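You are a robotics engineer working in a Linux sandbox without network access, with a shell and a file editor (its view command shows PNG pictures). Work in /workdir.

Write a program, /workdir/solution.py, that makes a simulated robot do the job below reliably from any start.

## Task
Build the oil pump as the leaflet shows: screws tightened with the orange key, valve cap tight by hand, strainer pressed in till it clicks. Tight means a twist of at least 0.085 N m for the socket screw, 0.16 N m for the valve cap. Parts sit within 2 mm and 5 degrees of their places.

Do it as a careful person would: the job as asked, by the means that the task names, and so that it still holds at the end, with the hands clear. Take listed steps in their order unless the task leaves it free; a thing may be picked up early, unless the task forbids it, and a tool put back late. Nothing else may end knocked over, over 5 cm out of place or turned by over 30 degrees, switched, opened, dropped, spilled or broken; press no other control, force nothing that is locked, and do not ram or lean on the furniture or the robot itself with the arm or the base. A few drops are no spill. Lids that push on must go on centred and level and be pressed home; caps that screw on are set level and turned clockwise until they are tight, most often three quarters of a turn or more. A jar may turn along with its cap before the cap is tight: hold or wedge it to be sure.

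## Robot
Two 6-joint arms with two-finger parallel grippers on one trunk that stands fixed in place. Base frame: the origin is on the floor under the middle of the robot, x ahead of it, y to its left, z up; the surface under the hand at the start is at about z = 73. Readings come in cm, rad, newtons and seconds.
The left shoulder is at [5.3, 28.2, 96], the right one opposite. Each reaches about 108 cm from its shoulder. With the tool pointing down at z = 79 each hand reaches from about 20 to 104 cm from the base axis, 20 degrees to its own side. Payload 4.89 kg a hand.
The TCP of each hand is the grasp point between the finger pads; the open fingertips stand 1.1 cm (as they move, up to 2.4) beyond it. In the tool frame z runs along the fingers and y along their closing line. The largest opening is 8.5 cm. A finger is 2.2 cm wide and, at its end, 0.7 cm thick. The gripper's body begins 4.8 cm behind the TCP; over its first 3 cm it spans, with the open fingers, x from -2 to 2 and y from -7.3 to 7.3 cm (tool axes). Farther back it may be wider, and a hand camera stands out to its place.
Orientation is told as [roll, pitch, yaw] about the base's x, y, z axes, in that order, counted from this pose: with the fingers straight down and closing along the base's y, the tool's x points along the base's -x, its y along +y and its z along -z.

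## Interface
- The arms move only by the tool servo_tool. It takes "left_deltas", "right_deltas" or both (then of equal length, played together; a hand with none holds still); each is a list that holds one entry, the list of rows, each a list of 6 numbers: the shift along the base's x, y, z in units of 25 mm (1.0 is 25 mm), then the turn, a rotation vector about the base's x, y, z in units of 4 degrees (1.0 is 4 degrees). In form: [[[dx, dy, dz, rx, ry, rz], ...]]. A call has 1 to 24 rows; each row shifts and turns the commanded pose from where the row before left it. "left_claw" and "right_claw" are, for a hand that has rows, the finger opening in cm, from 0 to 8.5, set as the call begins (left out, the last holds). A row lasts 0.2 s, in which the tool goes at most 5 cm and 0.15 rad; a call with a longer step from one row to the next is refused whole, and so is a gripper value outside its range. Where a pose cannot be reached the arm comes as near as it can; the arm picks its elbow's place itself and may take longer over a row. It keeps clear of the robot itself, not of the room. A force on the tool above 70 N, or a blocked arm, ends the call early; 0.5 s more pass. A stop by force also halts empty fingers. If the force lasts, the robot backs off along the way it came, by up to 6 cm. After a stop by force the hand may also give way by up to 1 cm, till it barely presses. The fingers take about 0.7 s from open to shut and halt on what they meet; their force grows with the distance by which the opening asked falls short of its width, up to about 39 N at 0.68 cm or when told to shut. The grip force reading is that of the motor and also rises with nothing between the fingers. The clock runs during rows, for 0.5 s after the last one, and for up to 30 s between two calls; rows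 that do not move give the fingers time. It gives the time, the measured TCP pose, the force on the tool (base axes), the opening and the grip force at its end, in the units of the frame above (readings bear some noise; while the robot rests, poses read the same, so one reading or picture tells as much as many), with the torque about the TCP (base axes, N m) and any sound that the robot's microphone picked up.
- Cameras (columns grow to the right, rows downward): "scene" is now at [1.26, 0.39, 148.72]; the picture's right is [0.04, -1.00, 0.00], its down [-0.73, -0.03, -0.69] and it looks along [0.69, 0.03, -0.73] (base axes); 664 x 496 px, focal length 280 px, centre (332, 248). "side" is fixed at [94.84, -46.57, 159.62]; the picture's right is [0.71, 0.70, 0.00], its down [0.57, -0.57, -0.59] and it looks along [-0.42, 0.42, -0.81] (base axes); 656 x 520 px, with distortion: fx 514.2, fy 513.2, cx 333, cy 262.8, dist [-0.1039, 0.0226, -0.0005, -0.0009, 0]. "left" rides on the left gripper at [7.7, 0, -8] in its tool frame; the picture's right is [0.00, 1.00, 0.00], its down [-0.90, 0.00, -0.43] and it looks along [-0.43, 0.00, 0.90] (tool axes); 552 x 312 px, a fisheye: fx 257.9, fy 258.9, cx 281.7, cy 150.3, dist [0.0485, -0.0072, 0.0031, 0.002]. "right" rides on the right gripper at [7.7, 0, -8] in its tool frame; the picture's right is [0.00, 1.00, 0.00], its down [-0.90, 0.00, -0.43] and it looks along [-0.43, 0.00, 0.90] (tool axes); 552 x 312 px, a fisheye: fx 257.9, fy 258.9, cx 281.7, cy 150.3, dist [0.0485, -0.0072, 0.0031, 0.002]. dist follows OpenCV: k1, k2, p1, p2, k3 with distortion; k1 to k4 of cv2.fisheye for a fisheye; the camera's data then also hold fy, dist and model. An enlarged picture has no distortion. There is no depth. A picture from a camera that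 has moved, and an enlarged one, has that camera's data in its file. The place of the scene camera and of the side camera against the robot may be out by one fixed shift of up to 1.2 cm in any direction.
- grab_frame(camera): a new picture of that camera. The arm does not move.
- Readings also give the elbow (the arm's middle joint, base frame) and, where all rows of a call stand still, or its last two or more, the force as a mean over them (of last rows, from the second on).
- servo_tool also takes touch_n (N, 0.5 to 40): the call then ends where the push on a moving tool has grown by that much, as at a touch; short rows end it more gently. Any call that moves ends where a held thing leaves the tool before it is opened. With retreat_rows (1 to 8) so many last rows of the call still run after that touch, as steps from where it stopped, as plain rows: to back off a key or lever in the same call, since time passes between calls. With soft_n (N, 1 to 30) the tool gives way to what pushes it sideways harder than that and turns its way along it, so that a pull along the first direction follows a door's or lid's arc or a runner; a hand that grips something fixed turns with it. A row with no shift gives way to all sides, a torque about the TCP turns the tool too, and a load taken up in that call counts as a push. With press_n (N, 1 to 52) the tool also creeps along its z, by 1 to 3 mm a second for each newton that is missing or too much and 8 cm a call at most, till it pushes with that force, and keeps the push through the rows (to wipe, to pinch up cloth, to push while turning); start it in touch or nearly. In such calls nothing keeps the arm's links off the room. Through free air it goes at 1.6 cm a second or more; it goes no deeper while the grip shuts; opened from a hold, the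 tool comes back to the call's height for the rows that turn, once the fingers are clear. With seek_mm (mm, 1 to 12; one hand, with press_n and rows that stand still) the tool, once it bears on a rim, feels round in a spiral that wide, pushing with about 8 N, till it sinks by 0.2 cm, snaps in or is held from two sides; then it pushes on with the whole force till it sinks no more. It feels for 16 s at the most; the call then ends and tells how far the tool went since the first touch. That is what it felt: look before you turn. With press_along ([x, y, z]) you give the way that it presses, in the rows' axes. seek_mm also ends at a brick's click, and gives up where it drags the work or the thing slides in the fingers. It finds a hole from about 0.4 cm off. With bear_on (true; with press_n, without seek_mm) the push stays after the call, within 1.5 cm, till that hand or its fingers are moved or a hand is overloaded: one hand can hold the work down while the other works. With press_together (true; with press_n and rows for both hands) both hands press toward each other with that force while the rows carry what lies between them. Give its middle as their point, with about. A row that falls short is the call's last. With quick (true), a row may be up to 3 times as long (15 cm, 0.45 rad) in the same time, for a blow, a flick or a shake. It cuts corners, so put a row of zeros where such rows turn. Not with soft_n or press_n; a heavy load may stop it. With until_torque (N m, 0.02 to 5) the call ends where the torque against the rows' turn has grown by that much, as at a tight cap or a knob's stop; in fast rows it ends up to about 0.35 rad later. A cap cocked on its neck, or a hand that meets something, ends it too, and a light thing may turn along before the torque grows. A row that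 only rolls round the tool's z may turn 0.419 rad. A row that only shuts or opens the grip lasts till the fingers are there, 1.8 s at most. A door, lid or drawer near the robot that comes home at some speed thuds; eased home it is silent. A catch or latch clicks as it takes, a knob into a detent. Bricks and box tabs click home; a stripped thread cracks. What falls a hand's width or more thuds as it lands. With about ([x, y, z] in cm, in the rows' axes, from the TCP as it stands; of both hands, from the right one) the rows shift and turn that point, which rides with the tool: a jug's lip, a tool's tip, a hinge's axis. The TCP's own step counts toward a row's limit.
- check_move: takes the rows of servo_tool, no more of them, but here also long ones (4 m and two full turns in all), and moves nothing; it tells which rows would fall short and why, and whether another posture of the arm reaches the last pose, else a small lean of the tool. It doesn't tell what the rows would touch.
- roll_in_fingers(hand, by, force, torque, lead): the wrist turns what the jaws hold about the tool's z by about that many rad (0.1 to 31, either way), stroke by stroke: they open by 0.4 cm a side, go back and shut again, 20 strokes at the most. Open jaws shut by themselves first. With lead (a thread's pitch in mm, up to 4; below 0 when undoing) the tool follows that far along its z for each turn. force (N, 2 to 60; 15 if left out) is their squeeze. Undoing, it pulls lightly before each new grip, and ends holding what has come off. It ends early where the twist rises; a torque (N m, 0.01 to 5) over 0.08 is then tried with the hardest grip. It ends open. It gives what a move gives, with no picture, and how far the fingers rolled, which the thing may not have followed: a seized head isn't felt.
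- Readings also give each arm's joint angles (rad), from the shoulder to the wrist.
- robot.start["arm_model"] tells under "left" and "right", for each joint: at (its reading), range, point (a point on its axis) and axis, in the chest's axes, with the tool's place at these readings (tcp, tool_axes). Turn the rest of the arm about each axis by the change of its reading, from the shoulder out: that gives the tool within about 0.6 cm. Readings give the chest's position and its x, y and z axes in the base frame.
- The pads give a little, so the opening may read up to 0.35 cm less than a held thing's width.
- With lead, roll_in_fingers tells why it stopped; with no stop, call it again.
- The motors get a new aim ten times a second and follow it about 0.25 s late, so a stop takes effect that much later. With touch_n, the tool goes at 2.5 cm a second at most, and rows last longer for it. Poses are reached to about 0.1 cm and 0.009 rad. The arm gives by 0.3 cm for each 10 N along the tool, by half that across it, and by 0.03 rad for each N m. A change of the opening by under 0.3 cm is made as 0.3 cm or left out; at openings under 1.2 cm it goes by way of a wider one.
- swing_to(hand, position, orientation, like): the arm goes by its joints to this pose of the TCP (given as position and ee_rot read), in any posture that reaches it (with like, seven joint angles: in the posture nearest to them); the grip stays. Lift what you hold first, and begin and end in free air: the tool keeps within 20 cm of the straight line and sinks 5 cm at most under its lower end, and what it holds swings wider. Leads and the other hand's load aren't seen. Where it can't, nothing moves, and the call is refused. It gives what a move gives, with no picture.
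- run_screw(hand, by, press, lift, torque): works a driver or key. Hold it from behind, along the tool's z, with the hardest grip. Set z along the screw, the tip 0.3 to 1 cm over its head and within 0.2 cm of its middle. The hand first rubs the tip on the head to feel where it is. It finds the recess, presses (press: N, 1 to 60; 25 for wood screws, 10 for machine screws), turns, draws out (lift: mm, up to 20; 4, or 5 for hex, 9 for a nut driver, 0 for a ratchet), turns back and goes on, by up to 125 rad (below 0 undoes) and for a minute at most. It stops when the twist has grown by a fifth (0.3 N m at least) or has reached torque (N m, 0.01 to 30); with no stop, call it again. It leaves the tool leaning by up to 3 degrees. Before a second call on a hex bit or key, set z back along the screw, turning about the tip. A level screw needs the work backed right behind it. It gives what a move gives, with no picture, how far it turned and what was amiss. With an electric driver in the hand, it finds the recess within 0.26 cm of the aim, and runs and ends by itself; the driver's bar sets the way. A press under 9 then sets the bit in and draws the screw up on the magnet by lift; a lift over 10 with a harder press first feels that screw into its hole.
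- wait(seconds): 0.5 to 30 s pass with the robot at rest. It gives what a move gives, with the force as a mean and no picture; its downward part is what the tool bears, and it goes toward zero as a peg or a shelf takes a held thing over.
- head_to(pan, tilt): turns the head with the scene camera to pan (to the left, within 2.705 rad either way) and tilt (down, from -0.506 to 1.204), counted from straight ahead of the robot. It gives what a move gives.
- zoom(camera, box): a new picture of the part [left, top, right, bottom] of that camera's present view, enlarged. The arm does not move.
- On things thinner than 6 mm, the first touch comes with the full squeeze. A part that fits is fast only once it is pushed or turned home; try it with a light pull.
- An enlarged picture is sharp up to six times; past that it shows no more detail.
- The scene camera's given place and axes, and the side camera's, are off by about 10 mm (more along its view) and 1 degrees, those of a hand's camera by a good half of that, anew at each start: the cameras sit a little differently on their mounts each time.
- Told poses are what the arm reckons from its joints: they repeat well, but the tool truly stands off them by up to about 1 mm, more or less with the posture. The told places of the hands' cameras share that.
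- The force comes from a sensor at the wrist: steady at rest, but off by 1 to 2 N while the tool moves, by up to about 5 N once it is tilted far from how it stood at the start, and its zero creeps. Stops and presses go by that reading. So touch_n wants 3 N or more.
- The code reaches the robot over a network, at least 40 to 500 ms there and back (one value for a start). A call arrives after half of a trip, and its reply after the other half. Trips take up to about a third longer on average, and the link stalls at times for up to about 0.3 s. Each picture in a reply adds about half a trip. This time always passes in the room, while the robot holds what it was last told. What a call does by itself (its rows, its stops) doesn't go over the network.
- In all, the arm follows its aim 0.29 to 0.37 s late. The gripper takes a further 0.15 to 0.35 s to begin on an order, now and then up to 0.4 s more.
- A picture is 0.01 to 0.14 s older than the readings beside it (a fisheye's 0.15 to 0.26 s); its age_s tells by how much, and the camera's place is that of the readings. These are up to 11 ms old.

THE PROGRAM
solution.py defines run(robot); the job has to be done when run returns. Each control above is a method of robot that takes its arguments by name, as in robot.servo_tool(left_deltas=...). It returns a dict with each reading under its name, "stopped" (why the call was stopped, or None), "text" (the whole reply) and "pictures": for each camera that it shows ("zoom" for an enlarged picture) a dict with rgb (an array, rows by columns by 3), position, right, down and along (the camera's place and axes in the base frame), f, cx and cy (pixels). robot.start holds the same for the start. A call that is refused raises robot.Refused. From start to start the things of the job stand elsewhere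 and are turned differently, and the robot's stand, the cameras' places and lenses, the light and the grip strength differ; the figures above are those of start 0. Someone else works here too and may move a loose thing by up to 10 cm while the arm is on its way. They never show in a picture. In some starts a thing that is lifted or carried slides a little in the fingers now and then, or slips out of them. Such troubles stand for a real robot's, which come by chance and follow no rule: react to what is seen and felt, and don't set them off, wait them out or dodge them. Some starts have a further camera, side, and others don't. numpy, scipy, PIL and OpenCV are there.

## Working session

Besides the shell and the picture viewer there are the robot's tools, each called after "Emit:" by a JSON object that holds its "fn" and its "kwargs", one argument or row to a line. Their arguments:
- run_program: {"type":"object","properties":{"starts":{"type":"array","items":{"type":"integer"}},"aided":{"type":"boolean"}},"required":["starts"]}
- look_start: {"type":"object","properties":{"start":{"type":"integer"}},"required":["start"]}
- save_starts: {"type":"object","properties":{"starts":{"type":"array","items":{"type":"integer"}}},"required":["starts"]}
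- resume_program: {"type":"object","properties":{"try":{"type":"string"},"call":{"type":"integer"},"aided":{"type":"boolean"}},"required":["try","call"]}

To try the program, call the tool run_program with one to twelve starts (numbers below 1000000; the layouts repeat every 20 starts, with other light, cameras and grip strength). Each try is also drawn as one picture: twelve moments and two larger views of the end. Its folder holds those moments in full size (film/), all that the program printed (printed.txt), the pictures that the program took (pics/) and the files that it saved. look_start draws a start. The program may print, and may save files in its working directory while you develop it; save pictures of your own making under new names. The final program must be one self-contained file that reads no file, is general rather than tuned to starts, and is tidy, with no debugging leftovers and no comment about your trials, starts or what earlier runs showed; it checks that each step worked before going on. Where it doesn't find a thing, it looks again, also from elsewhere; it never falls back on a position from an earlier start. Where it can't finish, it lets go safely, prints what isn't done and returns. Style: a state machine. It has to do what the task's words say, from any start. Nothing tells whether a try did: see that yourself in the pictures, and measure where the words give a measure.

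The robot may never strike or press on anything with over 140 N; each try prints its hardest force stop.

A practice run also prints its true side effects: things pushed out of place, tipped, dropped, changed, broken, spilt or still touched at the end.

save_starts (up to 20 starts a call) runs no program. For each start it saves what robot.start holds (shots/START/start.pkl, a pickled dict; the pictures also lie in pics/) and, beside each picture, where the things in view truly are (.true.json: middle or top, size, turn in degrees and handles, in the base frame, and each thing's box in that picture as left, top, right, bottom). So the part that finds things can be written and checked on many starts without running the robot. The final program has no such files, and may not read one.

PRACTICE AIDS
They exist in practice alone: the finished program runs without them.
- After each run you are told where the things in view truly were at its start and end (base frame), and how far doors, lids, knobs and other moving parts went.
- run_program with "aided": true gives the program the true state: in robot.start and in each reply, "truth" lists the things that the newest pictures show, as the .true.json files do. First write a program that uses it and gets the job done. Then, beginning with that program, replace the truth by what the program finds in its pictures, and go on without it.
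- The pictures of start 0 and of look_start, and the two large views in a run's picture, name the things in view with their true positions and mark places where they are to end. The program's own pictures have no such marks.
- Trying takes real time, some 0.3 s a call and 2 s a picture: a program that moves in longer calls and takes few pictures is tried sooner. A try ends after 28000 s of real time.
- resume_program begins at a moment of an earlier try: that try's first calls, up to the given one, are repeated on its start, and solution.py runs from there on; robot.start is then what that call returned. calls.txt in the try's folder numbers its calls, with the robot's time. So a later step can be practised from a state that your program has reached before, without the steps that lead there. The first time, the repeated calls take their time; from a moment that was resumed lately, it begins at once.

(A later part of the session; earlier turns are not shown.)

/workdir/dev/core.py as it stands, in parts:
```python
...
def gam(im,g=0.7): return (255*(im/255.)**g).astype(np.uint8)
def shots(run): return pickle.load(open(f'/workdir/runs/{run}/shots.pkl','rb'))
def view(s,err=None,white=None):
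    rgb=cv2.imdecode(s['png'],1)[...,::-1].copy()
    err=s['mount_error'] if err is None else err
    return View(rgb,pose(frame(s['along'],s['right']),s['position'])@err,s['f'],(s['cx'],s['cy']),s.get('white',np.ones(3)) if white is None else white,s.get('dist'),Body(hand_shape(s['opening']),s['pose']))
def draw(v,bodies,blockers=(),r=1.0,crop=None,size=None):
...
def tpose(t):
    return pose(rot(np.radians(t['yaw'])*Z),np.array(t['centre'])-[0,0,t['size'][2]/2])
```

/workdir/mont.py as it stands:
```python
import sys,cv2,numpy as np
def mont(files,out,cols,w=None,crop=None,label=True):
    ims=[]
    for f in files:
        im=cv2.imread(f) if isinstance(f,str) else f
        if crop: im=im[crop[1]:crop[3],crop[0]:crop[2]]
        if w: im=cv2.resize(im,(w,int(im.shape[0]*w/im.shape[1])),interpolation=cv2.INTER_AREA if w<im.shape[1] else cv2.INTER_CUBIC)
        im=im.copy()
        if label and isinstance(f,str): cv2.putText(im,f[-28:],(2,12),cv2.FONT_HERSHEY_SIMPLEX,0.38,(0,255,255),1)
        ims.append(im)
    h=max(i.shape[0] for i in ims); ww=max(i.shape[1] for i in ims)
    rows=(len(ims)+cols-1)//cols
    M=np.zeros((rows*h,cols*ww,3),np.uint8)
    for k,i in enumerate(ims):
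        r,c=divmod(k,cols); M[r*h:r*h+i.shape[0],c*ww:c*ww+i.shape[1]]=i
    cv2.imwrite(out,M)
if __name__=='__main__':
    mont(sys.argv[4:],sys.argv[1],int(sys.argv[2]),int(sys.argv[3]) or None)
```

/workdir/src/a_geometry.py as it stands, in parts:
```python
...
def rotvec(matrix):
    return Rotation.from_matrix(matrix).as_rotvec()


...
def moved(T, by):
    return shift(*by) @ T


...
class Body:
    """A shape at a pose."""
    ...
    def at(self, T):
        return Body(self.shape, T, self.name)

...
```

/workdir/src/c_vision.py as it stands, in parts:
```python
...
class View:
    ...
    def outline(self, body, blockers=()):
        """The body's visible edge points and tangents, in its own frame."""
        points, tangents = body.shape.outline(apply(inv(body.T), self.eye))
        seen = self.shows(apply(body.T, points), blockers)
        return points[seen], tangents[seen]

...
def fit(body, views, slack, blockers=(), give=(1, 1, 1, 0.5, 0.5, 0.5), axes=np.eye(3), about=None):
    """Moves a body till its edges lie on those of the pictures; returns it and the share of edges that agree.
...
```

```bash
cd /workdir; cat src/b_things.py src/c_vision.py
```

```text
# -------------------------------------------------------------------- things

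FACE = 4.6
COVER_THICKNESS = 0.8
GEAR_SEATS = (-1.5, 0.0), (1.5, 0.0)
PIN_HOLES = (-3.6, 1.9), (3.6, 1.9)
SCREW_HOLES = (-3.8, -1.9), (3.8, -1.9), (0.0, 2.2)
VALVE, INLET = (-6.4, 0.0), (6.6, 0.0)
BOARD_TOP = 0.9

PUMP = Shape(
    [Block((-9, 9), (-5.5, 5.5), (0, 1.4), 'blue'),
     Block((-4.6, 4.6), (-2.8, 2.8), (1.4, FACE), 'steel', corner=1.0),
     Block((-1.2, 1.2), (-5.0, 5.0), (1.4, 2.3), 'steel', edged=False),
     Block((-6, 6), (-0.8, 0.8), (1.4, 3.6), 'steel', edged=False),
     Post(1.4, 1.4, 5.15, 'steel', at=VALVE), Post(1.0, 5.15, 6.0, 'steel', at=VALVE, edged=False),
     Post(1.4, 1.4, 5.6, 'steel', at=INLET)],
    [arc(*at, FACE, 0.405, 0.13) for at in PIN_HOLES] + [arc(*at, FACE, 0.3, 0.1) for at in SCREW_HOLES]
    + [arc(x, y, FACE, 1.785, 0.3, np.arctan2(0, x) - 1.9, np.arctan2(0, x) + 1.9) for x, y in GEAR_SEATS]
    + [arc(*VALVE, 6.0, 0.615, 0.2), arc(*INLET, 5.6, 0.81, 0.2)], step=0.4)

COVER = Shape(
    [Block((-4.6, 4.6), (-2.8, 2.8), (0, COVER_THICKNESS), 'green', corner=1.0)]
    + [Post(1.05, COVER_THICKNESS, 1.3, 'green', at=at) for at in GEAR_SEATS],
    [arc(*at, COVER_THICKNESS, 0.42, 0.13) for at in PIN_HOLES]
    + [arc(*at, COVER_THICKNESS, 0.34, 0.1) for at in SCREW_HOLES]
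    + [arc(*at, 1.3, 0.65, 0.2) for at in GEAR_SEATS], step=0.3)


def gear_shape(height, stuff):
    return Shape([Post(0.6, 0, 1.0, 'steel', (0.12, 0)), Post(0.6, 2.6, height, 'steel', (0, 0.12)),
                  Post(1.12, 1.0, 2.6, stuff, edged=False), Post(1.7, 1.12, 2.48, stuff, edged=False)],
                 [arc(0, 0, z, 1.12, 0.2) for z in (1.0, 2.6)], step=0.13)


LONG_GEAR = gear_shape(6.4, 'steel')
SHORT_GEAR = gear_shape(4.2, 'black')
PIN = Shape([Post(0.4, 0, 2.4, 'brass', (0.12, 0.12))], step=0.1)
SCREW = Shape([Post(0.29, 0, 1.3, 'black', (0.08, 0)), Post(0.5, 1.3, 1.9, 'black', (0, 0.04))], step=0.07)
PLUNGER = Shape([Post(0.6, 0, 1.4, 'steel', (0.1, 0.1)), Post(0.3, 1.4, 4.4, 'steel', (0, 0.06))], step=0.13)
SPRING = Shape([Post(0.53, 0, 3.2, 'red')], step=0.11)
CAP = Shape([Post(1.5, 0, 2.6, 'brass', (0, 0.15))], step=0.2)
STRAINER = Shape([Post(0.7, 0, 1.2, 'steel', (0.12, 0)), Post(1.0, 1.2, 2.6, 'black'),
                  Post(2.1, 2.6, 4.0, 'black', (0.2, 0.2))], step=0.22)
KEY = Shape([Post(0.27, 0, 8.6, 'steel'), Block((-3.6, 3.6), (-0.8, 0.8), (8.6, 10.2), 'orange', corner=0.3)], step=0.3)


# -------------------------------------------------------------------- vision

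class View:
    """A picture with the pose and lens of its camera; hand is the gripper that may block it."""

    def __init__(self, rgb, T, f, centre, white, fisheye=None, hand=None):
        self.rgb, self.T, self.f, self.centre = rgb, T, f, np.asarray(centre, float)
        self.white, self.fisheye, self.hand = white, fisheye, hand
        self._tones = None

    @property
    def eye(self):
        return self.T[:3, 3]

    @property
    def tones(self):
        """The picture, smoothed, with the shadows lifted."""
        if self._tones is None:
            self._tones = cv2.GaussianBlur(np.sqrt((self.rgb + np.float32(4)) / np.float32(259)), (0, 0), 0.9)
        return self._tones

    def relative_to(self, T):
        """The same picture, with its camera told in the frame T."""
        hand = self.hand and self.hand.at(inv(T) @ self.hand.T)
        return View(self.rgb, inv(T) @ self.T, self.f, self.centre, self.white, self.fisheye, hand)

    def project(self, points):
        c = apply(inv(self.T), points)
        if self.fisheye is None:
            flat = c[..., :2] / np.maximum(c[..., 2:], 1e-3)
        else:
            off = np.maximum(np.hypot(c[..., 0], c[..., 1]), 1e-9)
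            a = np.arctan2(off, c[..., 2])
            flat = c[..., :2] * (a * np.polyval([*self.fisheye[::-1], 1], a * a) / off)[..., None]
        return flat * self.f + self.centre - 0.5

    def within(self, pixels, border=2):
        height, width = self.rgb.shape[:2]
        return ((pixels >= border) & (pixels < (width - 1 - border, height - 1 - border))).all(-1)

    def shows(self, points, blockers=()):
        """Which points lie in the picture with nothing in front of them."""
        seen = self.within(self.project(points))
        for body in [*blockers, *filter(None, [self.hand])]:
            if seen.any():
                seen[seen] = ~body.hides(points[seen], self.eye, 0.03)
        return seen

    def sample(self, image, pixels):
        pixels = pixels.astype(np.float32)
        return cv2.remap(image, pixels[..., 0], pixels[..., 1], cv2.INTER_LINEAR, borderMode=cv2.BORDER_REPLICATE)

    def outline(self, body, blockers=()):
        """The body's visible edge points and tangents, in its own frame."""
        points, tangents = body.shape.outline(apply(inv(body.T), self.eye))
        seen = self.shows(apply(body.T, points), blockers)
        return points[seen], tangents[seen]

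    def edge_offsets(self, points, tangents, reach):
        """For edge points of a model: how far (cm) the nearest edge of the picture lies across each.

        Returns the offsets, a weight for each, and the directions in space that they are measured along.
        """
        rays = points - self.eye
        across = unit(np.cross(tangents, rays))
        pixels = self.project(points)
        along = unit(self.project(points + 0.01 * tangents) - pixels)
        normal = along[:, ::-1] * (1, -1)
        scale = ((self.project(points + 0.01 * across) - pixels) * normal).sum(1) / 0.01
        span = int(np.clip(reach * np.median(np.abs(scale)), 2.5, 60)) + 3
        steps = np.arange(-span, span + 1)
        line = pixels[:, None] + normal[:, None] * steps[:, None]
        before, on, after = (self.sample(self.tones, line + k * along[:, None]) for k in (-1.5, 0, 1.5))
        mean = (before + on + after) / 3
        slope = np.linalg.norm(mean[:, 2:] - mean[:, :-2], axis=2) / 2
        sideways = np.linalg.norm(after - before, axis=2)[:, 2:-2] / 3
        left, mid, right = slope[:, :-2], slope[:, 1:-1], slope[:, 2:]
        quality = (mid >= left) * (mid > right) * (sideways < 0.7 * mid) * mid ** 2 / (mid ** 2 + 0.011 ** 2)
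        best = (quality * (1 + 8 * mid) * np.exp(-(steps[2:-2] / (span - 2)) ** 2 * 1.5)).argmax(1)
        left, mid, right, quality = (a[np.arange(len(best)), best] for a in (left, mid, right, quality))
        found = steps[2:-2][best] + np.clip(0.5 * (left - right) / np.minimum(left - 2 * mid + right, -1e-9), -0.5, 0.5)
        usable = self.within(pixels) & (np.abs(scale) > 1e-3)
        return found / np.where(usable, scale, 1), quality * usable, across


def robust_step(jacobian, offsets, weights, tolerance, stiffness, pull):
    """The least-squares step that heeds only the offsets that agree, held back by a spring."""
    step = np.zeros(jacobian.shape[1])
    for width in (2.0, 1.4, 1.0):
        w = weights / (1 + ((offsets - jacobian @ step) / (width * tolerance)) ** 2) ** 2 / (3 * tolerance) ** 2
        step = np.linalg.solve((jacobian.T * w) @ jacobian + stiffness, (jacobian.T * w) @ offsets + pull)
    return step


def reaches(first, last=0.05):
    """Search widths that narrow from the first to the last."""
    return [*np.geomspace(first, last, int(np.log(max(first / last, 1)) / np.log(1.4)) + 2), last]


def fit(body, views, slack, blockers=(), give=(1, 1, 1, 0.5, 0.5, 0.5), axes=np.eye(3), about=None):
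    """Moves a body till its edges lie on those of the pictures; returns it and the share of edges that agree.

    slack is how far it may be off. give tells, for shifts along and turns about the axes, how far the
    given pose is in doubt.
    """
    about = body.shape.middle if about is None else about
    T, total, outlines = body.T, np.zeros(6), []
    stiffness = np.diag(np.asarray(give, float) ** -2)
    finest = max(0.04, 2.2 * min(np.linalg.norm(v.eye - body.middle) / v.f for v in views))
    agree = 0.0
    for index, reach in enumerate(reaches(max(slack, finest), finest)):
        if index % 3 == 0:
            outlines = [(view, *view.outline(body.at(T), blockers)) for view in views]
        centre, rows = apply(T, about), []
        for view, points, tangents in outlines:
            if len(points):
                points = apply(T, points)
                offsets, weights, across = view.edge_offsets(points, tangents @ T[:3, :3].T, reach)
                rows.append((np.hstack([across @ axes, np.cross(points - centre, across) @ axes]), offsets, weights))
        if not rows:
            return body, 0.0
        jacobian, offsets, weights = joined(rows)
        step = robust_step(jacobian, offsets, weights, 0.4 * reach, stiffness, -stiffness @ total)
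        total += step
        T = moved(turned(T, axes @ step[3:], centre), axes @ step[:3])
        agree = float(np.mean(weights * np.exp(-((offsets - jacobian @ step) / (0.7 * reach)) ** 2)))
    return body.at(T), agree


def calibrate(pump, views, slack, blockers=()):
    """Finds the pump's pose together with the error of the camera's mount; returns both and the agreement."""
    T, error, total = pump.T, np.eye(4), np.zeros(10)
    stiffness = np.diag(np.array([1, 1, 0.15, 0.1, 0.5, 0.5, 0.5, 0.015, 0.015, 0.015]) ** -2.0)
    told = [view.T for view in views]
    outlines = [view.outline(pump, blockers) for view in views]
    for reach in reaches(slack, 0.07) + [0.07] * 2:
        rows = []
        for view, (points, tangents) in zip(views, outlines):
            points = apply(T, points)
            offsets, weights, across = view.edge_offsets(points, tangents @ T[:3, :3].T, reach)
            rows.append((np.hstack([across, np.cross(points - T[:3, 3], across)[:, 2:], -across @ view.T[:3, :3],
                                    -np.cross(points - view.eye, across) @ view.T[:3, :3]]), offsets, weights))
        jacobian, offsets, weights = joined(rows)
        step = robust_step(jacobian, offsets, weights, 0.4 * reach, stiffness, -stiffness @ total)
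        total += step
        T = moved(turned(T, step[3] * Z, T[:3, 3]), step[:3])
        error = error @ pose(rot(step[7:]), step[4:7])
        for view, camera in zip(views, told):
            view.T = camera @ error
    return pump.at(T), error, float(np.mean(weights * np.exp(-((offsets - jacobian @ step) / 0.05) ** 2)))
```

```bash
cd /workdir; cat src/d_arm.py; cat dev/core.py dev/tail_log.py dev/t_cal.py
```

```text
# ---------------------------------------------------------------------- arms

HAND_DOWN = np.diag([-1.0, 1.0, -1.0])
CAMERA_MOUNT = pose(frame((-0.43, 0, 0.903), Y), (7.7, 0, -8.0))
FULL_OPEN = 8.5
PAD_HALF_WIDTH = 1.1
SPIN_LIMIT = 2.98


def fingertip(opening):
    """How far the fingertips stand beyond the TCP."""
    return np.sqrt(5.71 ** 2 - (opening / 2 - 0.5) ** 2) - 3.27


_hands = {}


def hand_shape(opening):
    """The gripper with its camera, in the tool frame."""
    key = round(opening * 20)
    if key not in _hands:
        half, tip = key / 40, fingertip(key / 20)
        solids = [Post(4.0, -24.0, -7.8), Block((-2.0, 2.0), (-4.2, 4.2), (-7.8, -4.8)),
                  Block((3.5, 9.8), (-2.3, 2.3), (-11.0, -6.6))]
        for inner, outer, wide, z0, z1 in ((0.0, 0.75, 1.1, tip - 1.9, tip),
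                                           (0.0, 1.3, 1.1, tip - 3.75, tip - 1.9),
                                           (0.0, 3.1, 1.95, tip - 6.0, tip - 3.75),
                                           (-1.0, 5.6 - 0.6 * half, 1.95, -9.5, tip - 6.0)):
            for sign in (-1, 1):
                solids.append(Block((-wide, wide), sorted((sign * (half + inner), sign * (half + outer))), (z0, z1)))
        _hands[key] = Shape(solids)
    return _hands[key]


class Link:
    """The connection to the robot; keeps the newest readings."""

    def __init__(self, robot):
        self.robot, self.readings = robot, dict(robot.start)

    def call(self, control, **arguments):
        try:
            reply = getattr(self.robot, control)(**arguments)
        except self.robot.Refused as refusal:
            raise Setback(f'{control} was refused: {refusal}') from refusal
        self.readings.update(reply)
        return reply

    def play(self, paths, claws=None, rest=0, **options):
        """Leads arms through their lists of tool poses, one pose a row; returns the last reply."""
        rows = {}
        for arm, path in paths.items():
            poses = [arm.pose] + list(path)
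            rows[arm] = [[*((b[:3, 3] - a[:3, 3]) / 2.5), *(np.degrees(rotvec(b[:3, :3] @ a[:3, :3].T)) / 4)]
                         for a, b in zip(poses, poses[1:])]
        count = max(map(len, rows.values())) + rest
        for first in range(0, count, 24):
            arguments = dict(options)
            for arm, steps in rows.items():
                padded = steps + [[0.0] * 6] * (count - len(steps))
                arguments[arm.side + '_deltas'] = [np.array(padded[first:first + 24]).tolist()]
                if first == 0 and (claws or {}).get(arm) is not None:
                    arguments[arm.side + '_claw'] = float(np.clip(claws[arm], 0, FULL_OPEN))
            reply = self.call('servo_tool', **arguments)
            if reply['stopped']:
                break
        return reply


class Arm:
    """One arm: its readings, its kinematics and its camera."""

    def __init__(self, link, side):
        self.link, self.side = link, side
        self.sign = 1 if side == 'left' else -1
        self.mount_error = np.eye(4)
        self.white = np.ones(3)
        self.load = None
        model = link.readings['arm_model'][side]
        point, across, tool = np.array(model['point']), np.array(model['axis'][1]), np.array(model['tool_axes'])[:, 2]
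        flat = point - np.outer((point - point[0]) @ across, across)
        self.shoulder = point[0] + link.readings['chest position']
        self.upper_arm = np.linalg.norm(flat[3] - flat[1])
        self.forearm = np.linalg.norm(flat[4] - flat[3])
        self.side_offset = (point[5] - point[0]) @ across
        self.hand_length = (model['tcp'] - point[5]) @ tool
        self.wrist_length = np.linalg.norm(model['tcp'] - self.hand_length * tool - point[5])

    def reading(self, name):
        return np.array(self.link.readings[f'{self.side}_{name}'])

    @property
    def pose(self):
        return pose(Rotation.from_euler('xyz', self.reading('ee_rot')).as_matrix() @ HAND_DOWN, self.reading('position'))

    @property
    def opening(self):
        return float(self.reading('width'))

    @property
    def camera(self):
        """The camera's pose in the tool frame."""
        return CAMERA_MOUNT @ self.mount_error

    def wrist(self, position, along):
        """The wrist's centre, the normal of the arm's plane and the axis of the middle wrist joint."""
        centre = position - self.hand_length * along
        out = centre - self.shoulder
        pan = np.arctan2(out[1], out[0]) - np.arcsin(np.clip(self.side_offset / np.hypot(*out[:2]), -1, 1))
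        across = bearing(pan + np.pi / 2)
        return centre, across, unit(np.cross(along, across))

    def spin(self, T):
        """The angle of the last joint at this tool pose."""
        forward = self.wrist(T[:3, 3], T[:3, 2])[2]
        return float(np.arctan2(T[:3, 1] @ -forward, T[:3, 0] @ -forward))

    def posed(self, position, along=-Z, spin=0.0):
        """The tool pose with the fingers along a direction and the last joint at an angle."""
        position, along = np.asarray(position, float), unit(along)
        return pose(frame(along, -self.wrist(position, along)[2]) @ rot(-spin * Z), position)

    def links(self, T):
        """Balls (centres, radii) that enclose the forearm and wrist, or None where T is out of reach."""
        centre, across, forward = self.wrist(T[:3, 3], T[:3, 2])
        inner = centre - self.wrist_length * forward
        outer = inner - self.side_offset * across
        span = outer - self.shoulder
        far = np.linalg.norm(span)
        ahead = np.cross(across, Z)
        if (not 22 < far < 0.97 * (self.upper_arm + self.forearm) or span @ ahead < 12 or forward @ ahead < -0.3
                or abs(T[:3, 2] @ across) > 0.93 or abs(self.spin(T)) > SPIN_LIMIT):
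            return None
        run = (self.upper_arm ** 2 - self.forearm ** 2 + far ** 2) / (2 * far)
        elbow = self.shoulder + (run * span + np.sqrt(self.upper_arm ** 2 - run ** 2) * np.cross(span, across)) / far
        centres = np.concatenate([np.linspace(elbow, outer, 8), np.linspace(outer, inner, 4)[1:],
                                  np.linspace(inner, centre, 4)[1:], [centre - 2 * T[:3, 2]]])
        return centres, np.full(len(centres), 6.0)

    def between(self, start, goal, stride=4.2, turn=0.135):
        """Tool poses, a row apart, that lead straight from start to goal without overrunning the last joint."""
        spins = self.spin(start), self.spin(goal)
        swing = angle(start[:3, 2], goal[:3, 2]) + abs(spins[1] - spins[0])
        count = int(max(1, np.linalg.norm(goal[:3, 3] - start[:3, 3]) / stride + 0.999, 0.7 * swing / turn))
        while True:
            path = [self.posed((1 - t) * start[:3, 3] + t * goal[:3, 3], (1 - t) * start[:3, 2] + t * goal[:3, 2],
                               (1 - t) * spins[0] + t * spins[1]) for t in np.arange(1, count + 1) / count]
            largest = max(np.linalg.norm(rotvec(b[:3, :3] @ a[:3, :3].T)) for a, b in zip([start] + path, path))
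            if largest <= turn * 1.05 or count > 90:
                return path
            count = int(count * largest / turn) + 1

    def grip(self, opening, rows=1):
        self.link.play({self: []}, {self: opening}, rest=rows)
        return self.opening

    def picture(self, reply, name):
        picture = reply['pictures'][name]
        told = pose(frame(picture['along'], picture['right']), picture['position'])
        return View(picture['rgb'], told @ self.mount_error, picture['f'], (picture['cx'], picture['cy']),
                    self.white, picture.get('dist'), Body(hand_shape(self.opening), self.pose))

    def wide_view(self):
        return self.picture(self.link.call('grab_frame', camera=self.side), self.side)

    def close_view(self, point, radius):
        """An enlarged picture of what lies within the radius of a point."""
        lens = self.link.robot.start['pictures'][self.side]
        whole = View(lens['rgb'], self.pose @ self.camera, lens['f'], (lens['cx'], lens['cy']), self.white, lens['dist'])
        half = float(np.clip(lens['f'] * radius / np.linalg.norm(point - whole.eye), 46, 150))
        height, width = lens['rgb'].shape[:2]
        u, v = np.clip(whole.project(point), half, (width - half, height - half))
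        box = [int(u - half), int(v - half), int(u + half), int(v + half)]
        return self.picture(self.link.call('zoom', camera=self.side, box=box), 'zoom')
import glob,pickle,sys,json,time
sys.path.insert(0,'/workdir'); sys.path.insert(0,'/workdir/dev')
for _f in sorted(glob.glob('/workdir/src/*.py')): exec(compile(open(_f).read(),_f,'exec'))
from mont import mont
np.set_printoptions(precision=3,suppress=True,linewidth=170)
STARTS=[0,1,2,3,4,6,7,9,12,13,16,17]
def gam(im,g=0.7): return (255*(im/255.)**g).astype(np.uint8)
def shots(run): return pickle.load(open(f'/workdir/runs/{run}/shots.pkl','rb'))
def view(s,err=None,white=None):
    rgb=cv2.imdecode(s['png'],1)[...,::-1].copy()
    err=s['mount_error'] if err is None else err
    return View(rgb,pose(frame(s['along'],s['right']),s['position'])@err,s['f'],(s['cx'],s['cy']),s.get('white',np.ones(3)) if white is None else white,s.get('dist'),Body(hand_shape(s['opening']),s['pose']))
def draw(v,bodies,blockers=(),r=1.0,crop=None,size=None):
    im=gam(v.rgb[...,::-1]).copy()
    for b in bodies:
        p,t=v.outline(b,blockers)
        for u in v.project(apply(b.T,p)): cv2.circle(im,(int(u[0]*16),int(u[1]*16)),int(16*r),(255,0,255),-1,cv2.LINE_AA,4)
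    if crop:
        b=bodies[0]; u=v.project(b.middle); h=crop*b.shape.reach*v.f/np.linalg.norm(b.middle-v.eye)
        n=size or 250; k=n/(2*h)
        im=cv2.warpAffine(im,np.array([[k,0,n/2-k*u[0]],[0,k,n/2-k*u[1]]]),(n,n),flags=cv2.INTER_AREA if k<1 else cv2.INTER_CUBIC)
    return im
def tpose(t):
    return pose(rot(np.radians(t['yaw'])*Z),np.array(t['centre'])-[0,0,t['size'][2]/2])


# ---- development only
import pickle as _pk, time as _time
_SHOTS=[]; _TAG=['']
_pic=Arm.picture
def _picture(self,reply,name):
    p=reply['pictures'][name]
    d={k:v for k,v in p.items() if k!='rgb'}
    d.update(png=cv2.imencode('.png',p['rgb'][...,::-1])[1],tag=_TAG[0],side=self.side,pose=self.pose,opening=self.opening,
             q=self.reading('joint angles'),truth=reply.get('truth'),mount_error=self.mount_error.copy(),clock=self.link.readings['clock'],
             readings={k:v for k,v in self.link.readings.items() if k.startswith(('left_','right_'))})
    _SHOTS.append(d)
    return _pic(self,reply,name)
Arm.picture=_picture
def _save(): _pk.dump(_SHOTS,open('shots.pkl','wb'))
from core import *
out={}
for st in STARTS:
    S=shots(f'004_start{st}'); tr=[t for t in S[15]['truth'] if t['name']=='oil pump'][0]
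    for side in ('left','right'):
        V=[view(s) for s in S if s['tag']=='calib' and s['side']==side][1:]
        t=time.time()
        # crude start: fit in the first view, move the camera instead
        p0=Body(PUMP,tpose(tr)); best=max((fit(p0.at(moved(p0.T,(dx,dy,0))),V[:1],0.6) for dx in(-.5,.5) for dy in(-.5,.5)),key=lambda r:r[1])
        e0=inv(V[0].T)@p0.T@inv(best[0].T)@V[0].T
        for v in V: v.T=v.T@e0
        p,e,a=calibrate(p0,V,0.6); e=e0@e
        per=[fit(p,[v],.1,give=(1,1,1,1e-4,1e-4,.5))[0].T[:3,3]-p.T[:3,3] for v in V]
        print(st,side,'%.2f %.2f'%(best[1],a),p.T[:3,3]-p0.T[:3,3],'%.2f'%np.degrees(heading(inv(p0.T)@p.T)),e[:3,3],np.degrees(rotvec(e[:3,:3])),'scatter',np.abs(per).max(0),'%.1fs'%(time.time()-t))
        out[st,side]=(e,p.T)
pickle.dump(out,open('cal.pkl','wb'))
mont([draw(v,[p]) for v in V],'../v/a.png',3,500)
```

View /workdir/start0/pics/000_scene.png

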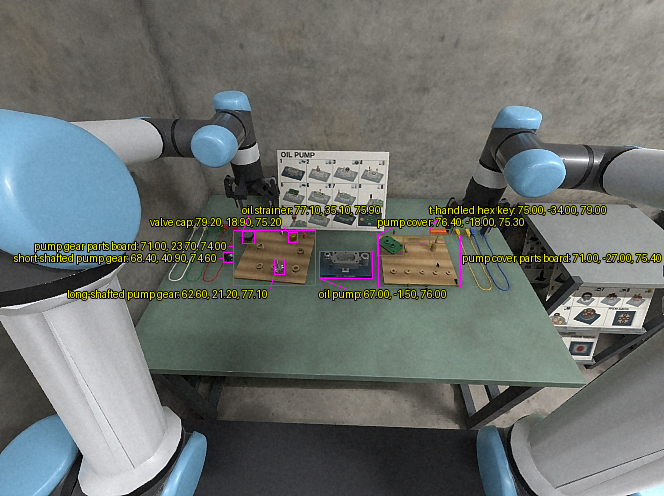

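```bash
cd /workdir; cat dev/e2.py; cat mont.py tab.py; python3 tab.py 0 1 17; ls v
```

```text
def run(robot):
    link=Link(robot); L,R=Arm(link,'left'),Arm(link,'right')
    truth=robot.start['truth']
    def th(n): return [t for t in truth if n in t['name'] and 'board' not in t['name']]
    def go(goals,claws=None):
        r=link.play({a:a.between(a.pose,T) for a,T in goals.items()},claws,rest=1)
        if r['stopped']: print(_TAG,r['stopped'])
    def tool(p,yaw=0.,pitch=0.,roll=0.): return pose(rot(yaw*Z)@rot(pitch*Y)@rot(roll*X)@HAND_DOWN,p)
    def cam(T_axes,eye): return pose(T_axes[:3,:3],eye-T_axes[:3,:3]@CAMERA_MOUNT[:3,3])
    def looking(X_,dist,T,off=0.2):
        d=T[:3,:3]@CAMERA_MOUNT[:3,:3]@[0,-np.sin(off),np.cos(off)]
        return cam(T,X_-dist*d)
    try:
        _TAG[0]='overview'
        go({L:tool((56,22,110),0,.2),R:tool((56,-22,110),0,.2)})
        L.wide_view(); R.wide_view()
        P=np.array(th('oil pump')[0]['centre']); P[2]=77.6
        key=np.array(th('key')[0]['centre']); o=key-[75,-29,79]
        mid={L:np.array([71,29,74.])+o,R:np.array([71,-22,74.])+o}
        _TAG[0]='survey'
        for dx,dy in ((0,3),(-16,-6)):
            go({a:cam(tool((0,0,0),0,.25 if dx==0 else 0),mid[a]+[dx,a.sign*dy,42]) for a in (L,R)})
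            for a in (L,R):
                a.wide_view()
                for k in (-1,1): a.close_view(mid[a]+[0,12*k,0],18)
        park={a:a.posed((42,a.sign*36,100)) for a in (L,R)}
        for a,b in ((L,R),(R,L)):
            _TAG[0]='calib'
            go({b:park[b]})
            for i,(yaw,pitch,roll,dist) in enumerate(((0,.2,0,32),(0,.1,0,22),(-1.1,0,0,21),(1.1,0,0,21),(0,-.3,0,24),(0,.4,0,21),(0,0,.35*a.sign*-1,22))):
                go({a:looking(P,dist,tool((0,0,0),yaw,pitch,roll))}); a.close_view(P,12 if i==0 else 9)
            for name in (('long','short','plunger','spring','valve cap','strainer') if a is L else ('cover','pin','screw','key')):
                for t in th(name):
                    _TAG[0]=name; c=np.array(t['centre'])
                    for off in ((-1,0,22.5),(-12,-8*a.sign,22.5),(-12,5*a.sign,22.5)):
                        eye=c+off; eye[2]=max(eye[2],97); eye[1]=min(eye[1],43+o[1])
                        go({a:cam(tool((0,0,0)),eye)}); a.close_view(c,6.5 if name in('cover','key') else 4.2)
                        _SHOTS[-1]['thing']=t
        _TAG[0]='fingers'
        go({a:tool((40+o[0],a.sign*20,92)) for a in (L,R)})
        for w in (8.5,3.0,1.0):
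            link.play({L:[],R:[]},{L:w,R:w},rest=4)
            for a in (L,R): a.close_view(apply(a.pose,(0,0,1)),w/2+2.2)
        _TAG[0]='hand'
        for ya in (0,1.57):
            go({L:tool((45,5,95),ya),R:pose(frame((0,.7,-.7),-Z*-1),(45,-17,92))},{R:8.5})
            R.close_view(apply(L.pose,(0,0,-5)),13)
    finally:
        _save()
import sys,cv2,numpy as np
def mont(files,out,cols,w=None,crop=None,label=True):
    ims=[]
    for f in files:
        im=cv2.imread(f) if isinstance(f,str) else f
        if crop: im=im[crop[1]:crop[3],crop[0]:crop[2]]
        if w: im=cv2.resize(im,(w,int(im.shape[0]*w/im.shape[1])),interpolation=cv2.INTER_AREA if w<im.shape[1] else cv2.INTER_CUBIC)
        im=im.copy()
        if label and isinstance(f,str): cv2.putText(im,f[-28:],(2,12),cv2.FONT_HERSHEY_SIMPLEX,0.38,(0,255,255),1)
        ims.append(im)
    h=max(i.shape[0] for i in ims); ww=max(i.shape[1] for i in ims)
    rows=(len(ims)+cols-1)//cols
    M=np.zeros((rows*h,cols*ww,3),np.uint8)
    for k,i in enumerate(ims):
        r,c=divmod(k,cols); M[r*h:r*h+i.shape[0],c*ww:c*ww+i.shape[1]]=i
    cv2.imwrite(out,M)
if __name__=='__main__':
    mont(sys.argv[4:],sys.argv[1],int(sys.argv[2]),int(sys.argv[3]) or None)
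import json,glob,sys,pickle
for s in map(int,sys.argv[1:]):
    things={}
    for f in glob.glob(f'shots/{s}/pics/*.true.json'):
        for t in json.load(open(f))['things']:
            things[(t['name'],tuple(t['centre']))]=t
    st=pickle.load(open(f'shots/{s}/start.pkl','rb'))
    print('== start',s,st['left_position'],st['right_position'],st['chest position'],list(st['pictures']), st['head pan, tilt'])
    for k,t in sorted(things.items()):
        print('  %-26s'%t['name'],t['centre'],t.get('size'),t.get('yaw'),t.get('tilt'),{a:b for a,b in t.items() if a not in('name','centre','size','yaw','tilt','box','foot_top_z')} or '')
== start 0 [66.76, 25.46, 99.21] [57.61, -32.69, 99.59] [0.0, -0.02, 96.01] ['scene', 'right', 'left', 'side'] [0.038, 0.813]
  locating pin               [57.8, -22.1, 74.2] [0.8, 0.8, 2.4] 164.0 0 
  locating pin               [84.5, -20.7, 74.2] [0.8, 0.8, 2.4] -145.0 0 
  long-shafted pump gear     [62.6, 21.2, 77.1] [3.5, 3.4, 6.4] 131.0 0 
  oil pump                   [67.0, -1.5, 76.0] [18.0, 11.0, 6.0] -90.0 0 
  oil strainer               [77.1, 35.1, 75.9] [4.2, 4.2, 4.0] 12.0 0 
  pump cover                 [76.4, -18.0, 75.3] [9.2, 5.6, 1.3] -143.0 11 
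  pump cover parts board     [71.0, -27.0, 75.4] [25.0, 24.0, 4.9] -90.0 0 
  pump gear parts board      [71.0, 23.7, 74.0] [25.0, 24.0, 1.9] -94.0 0 
  relief plunger             [82.0, 23.8, 76.1] [1.2, 1.2, 4.4] 108.0 0 
  relief spring              [80.1, 14.5, 75.5] [1.1, 1.1, 3.2] 42.0 0 
  short-shafted pump gear    [68.4, 40.9, 74.6] [3.5, 3.4, 4.2] -164.0 125 
  socket screw               [57.4, -28.3, 73.4] [1.0, 1.0, 1.9] -118.0 79 
  socket screw               [60.1, -38.4, 74.3] [1.0, 1.0, 1.9] 126.0 79 
  socket screw               [67.5, -34.0, 74.3] [1.0, 1.0, 1.9] 39.0 79 
  t-handled hex key          [75.0, -34.0, 79.0] [7.2, 1.6, 10.2] -90.0 0 
  valve cap                  [79.2, 18.9, 75.2] [3.0, 3.0, 2.6] -146.0 0 
== start 1 [60.92, 19.95, 103.99] [50.37, -24.55, 108.16] [-0.01, 0.02, 96.0] ['scene', 'right', 'left', 'side'] [0.091, 0.848]
  locating pin               [71.7, -13.6, 75.1] [0.8, 0.8, 2.4] -56.0 0 
  locating pin               [77.7, -26.8, 75.1] [0.8, 0.8, 2.4] -28.0 0 
  long-shafted pump gear     [57.9, 14.4, 76.2] [3.5, 3.4, 6.4] 67.0 0 
  oil pump                   [69.6, -1.9, 76.0] [18.0, 11.0, 6.0] -2.0 0 
  oil strainer               [76.6, 42.5, 75.0] [4.2, 4.2, 4.0] 4.0 0 
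  pump cover                 [81.2, -13.5, 74.8] [9.2, 5.6, 1.3] -176.0 9 
  pump cover parts board     [71.0, -22.0, 75.4] [25.0, 24.0, 4.9] -90.0 0 
  pump gear parts board      [71.0, 29.0, 74.0] [25.0, 24.0, 1.9] -90.0 0 
  relief plunger             [77.8, 14.2, 75.2] [1.2, 1.2, 4.4] -13.0 0 
  relief spring              [79.6, 34.0, 75.5] [1.1, 1.1, 3.2] -101.0 0 
  short-shafted pump gear    [85.9, 17.3, 74.8] [3.5, 3.4, 4.2] 74.0 84 
  socket screw               [56.0, -27.4, 73.4] [1.0, 1.0, 1.9] 116.0 79 
  socket screw               [61.5, -32.6, 74.3] [1.0, 1.0, 1.9] -23.0 79 
  socket screw               [67.3, -21.7, 74.3] [1.0, 1.0, 1.9] -173.0 79 
  t-handled hex key          [75.0, -29.0, 79.0] [7.2, 1.6, 10.2] -90.0 0 
  valve cap                  [86.0, 28.4, 74.5] [3.0, 3.0, 2.6] 87.0 90 
== start 17 [58.11, 27.49, 98.54] [56.18, -26.13, 98.86] [0.0, -0.01, 95.99] ['scene', 'right', 'left', 'side'] [0.143, 0.876]
  locating pin               [51.9, -15.7, 75.1] [0.8, 0.8, 2.4] 149.0 0 
  locating pin               [70.6, -3.3, 73.4] [0.8, 0.8, 2.4] 7.0 90 
  long-shafted pump gear     [54.3, 18.8, 75.0] [3.5, 3.4, 6.4] -171.0 81 
  oil pump                   [57.0, 8.5, 76.0] [18.0, 11.0, 6.0] -90.0 0 
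  oil strainer               [76.0, 41.8, 74.4] [4.2, 4.2, 4.0] 61.0 63 
  pump cover                 [71.4, -19.8, 74.5] [9.2, 5.6, 1.3] -109.0 0 
  pump cover parts board     [61.0, -17.0, 75.4] [25.0, 24.0, 4.9] -90.0 0 
  pump gear parts board      [61.5, 35.4, 74.0] [25.0, 24.0, 1.9] -93.0 0 
  relief plunger             [66.4, 24.9, 76.1] [1.2, 1.2, 4.4] -88.0 0 
  relief spring              [64.5, 19.9, 74.6] [1.1, 1.1, 3.2] 37.0 0 
  short-shafted pump gear    [76.4, 30.3, 74.7] [3.5, 3.4, 4.2] 87.0 90 
  socket screw               [49.8, -26.3, 74.3] [1.0, 1.0, 1.9] 180.0 78 
  socket screw               [49.8, -20.2, 74.3] [1.0, 1.0, 1.9] -93.0 79 
  socket screw               [60.5, -18.3, 74.3] [1.0, 1.0, 1.9] -157.0 79 
  t-handled hex key          [65.0, -24.0, 79.0] [7.2, 1.6, 10.2] -90.0 0 
  valve cap                  [65.9, 31.9, 75.2] [3.0, 3.0, 2.6] 62.0 0 
a.png
b.png
lefts.png
scenes.png
```

```bash
cd /workdir/dev; cat > t_show.py <<'E'
from core import *
S=shots('004_start6')
ims=[gam(view(s).rgb[...,::-1]) for s in S if s['tag'] in('overview','survey')]
print([ (s['tag'],s['side'],view(s).rgb.shape) for s in S if s['tag'] in('overview','survey')])
mont(ims[:2]+[ims[2],ims[5]],'../v/a.png',2,552)
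mont([ims[i] for i in (3,4,6,7,9,10,12,13)],'../v/b.png',4,380)
print([(s['side'],s['pose'][:3,3]) for s in S if s['tag']=='calib'])
E
python3 t_show.py
```

```text
[('overview', 'left', (312, 552, 3)), ('overview', 'right', (312, 552, 3)), ('survey', 'left', (312, 552, 3)), ('survey', 'left', (552, 552, 3)), ('survey', 'left', (552, 552, 3)), ('survey', 'right', (312, 552, 3)), ('survey', 'right', (552, 552, 3)), ('survey', 'right', (552, 552, 3)), ('survey', 'left', (312, 552, 3)), ('survey', 'left', (552, 552, 3)), ('survey', 'left', (552, 552, 3)), ('survey', 'right', (312, 552, 3)), ('survey', 'right', (552, 552, 3)), ('survey', 'right', (552, 552, 3))]
[('left', array([ 62.41,   5.07, 100.23])), ('left', array([61.58,  5.16, 90.66])), ('left', array([59.13,  2.69, 89.89])), ('left', array([59.11,  7.45, 90.07])), ('left', array([55.18,  5.13, 92.76])), ('left', array([65.08,  5.11, 87.96])), ('left', array([60.33,  9.73, 90.21])), ('right', array([ 62.48,   5.06, 100.18])), ('right', array([61.59,  5.08, 90.64])), ('right', array([59.07,  2.73, 90.01])), ('right', array([59.09,  7.5 , 90.02])), ('right', array([55.13,  5.07, 92.72])), ('right', array([65.25,  5.07, 87.94])), ('right', array([60.31,  0.51, 90.15]))]
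```

View /workdir/v/a.png

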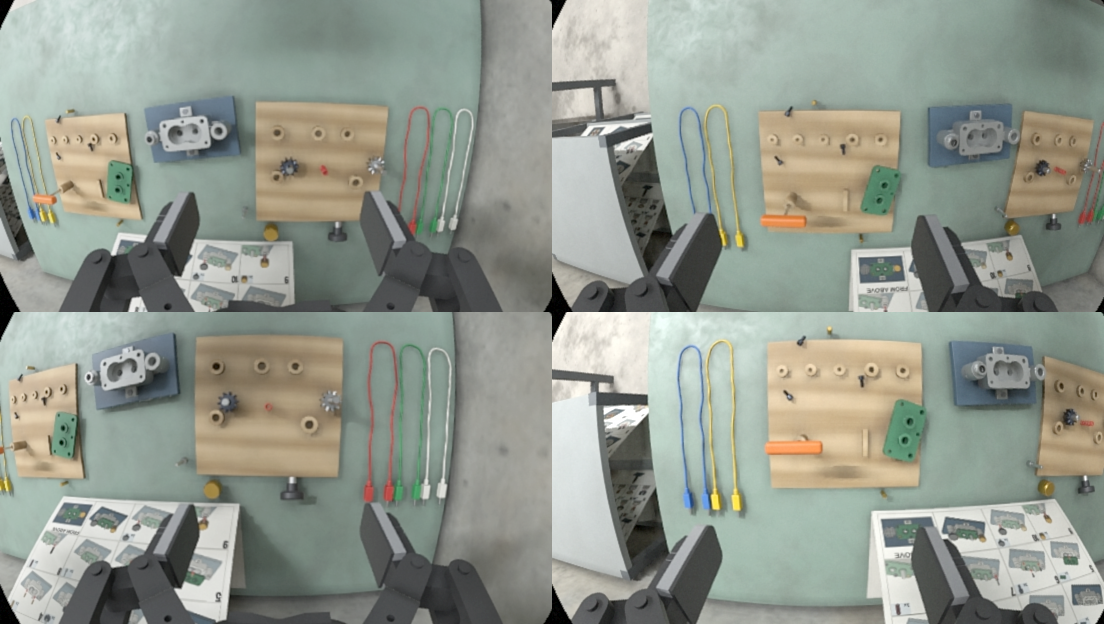

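View /workdir/v/b.png

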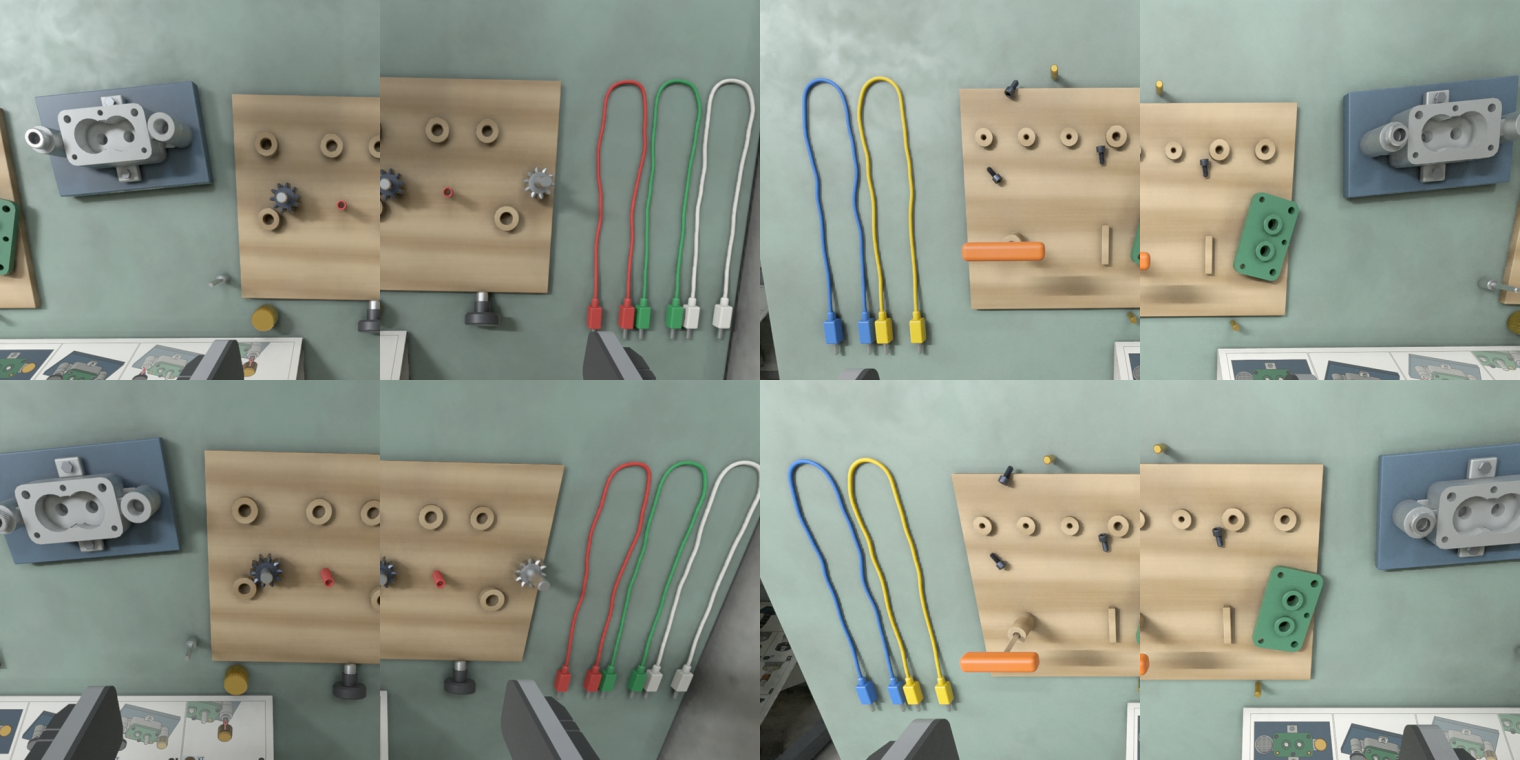

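```bash
cd /workdir/dev; cat > t1.py <<'E'
from core import *
S=shots('004_start6'); tr=[t for t in S[15]['truth'] if t['name']=='oil pump']; print(tr)
V=[view(s) for s in S if s['tag']=='calib' and s['side']=='left'][1:]
p0=Body(PUMP,tpose(tr[0]))
for v in V: print(len(v.outline(p0)[0]))
for dx in(-.5,.5):
  for dy in(-.5,.5):
    b,a=fit(p0.at(moved(p0.T,(dx,dy,0))),V[:1],0.6); print(a,b.T[:3,3]-p0.T[:3,3],np.degrees(rotvec(b.T[:3,:3]@p0.T[:3,:3].T)))
mont([draw(v,[p0]) for v in V],'../v/a.png',3,400)
E
python3 t1.py
```

```text
[{'name': 'oil pump', 'centre': [57.9, 5.1, 76.0], 'size': [18.0, 11.0, 6.0], 'yaw': 95.0, 'tilt': 0, 'foot_top_z': [73.0, 79.0]}]
491
454
456
521
488
475
0.44306163464708964 [ 0.292 -0.257 -0.776] [-0.68  -1.884 -0.475]
0.3693057192903675 [-0.041  0.061 -0.418] [1.032 1.281 0.742]
0.6781756800119477 [ 0.376 -0.135 -1.094] [-0.025 -1.868  0.284]
0.30787846926071333 [ 0.211  0.16  -0.312] [-1.296  1.795  0.066]
```

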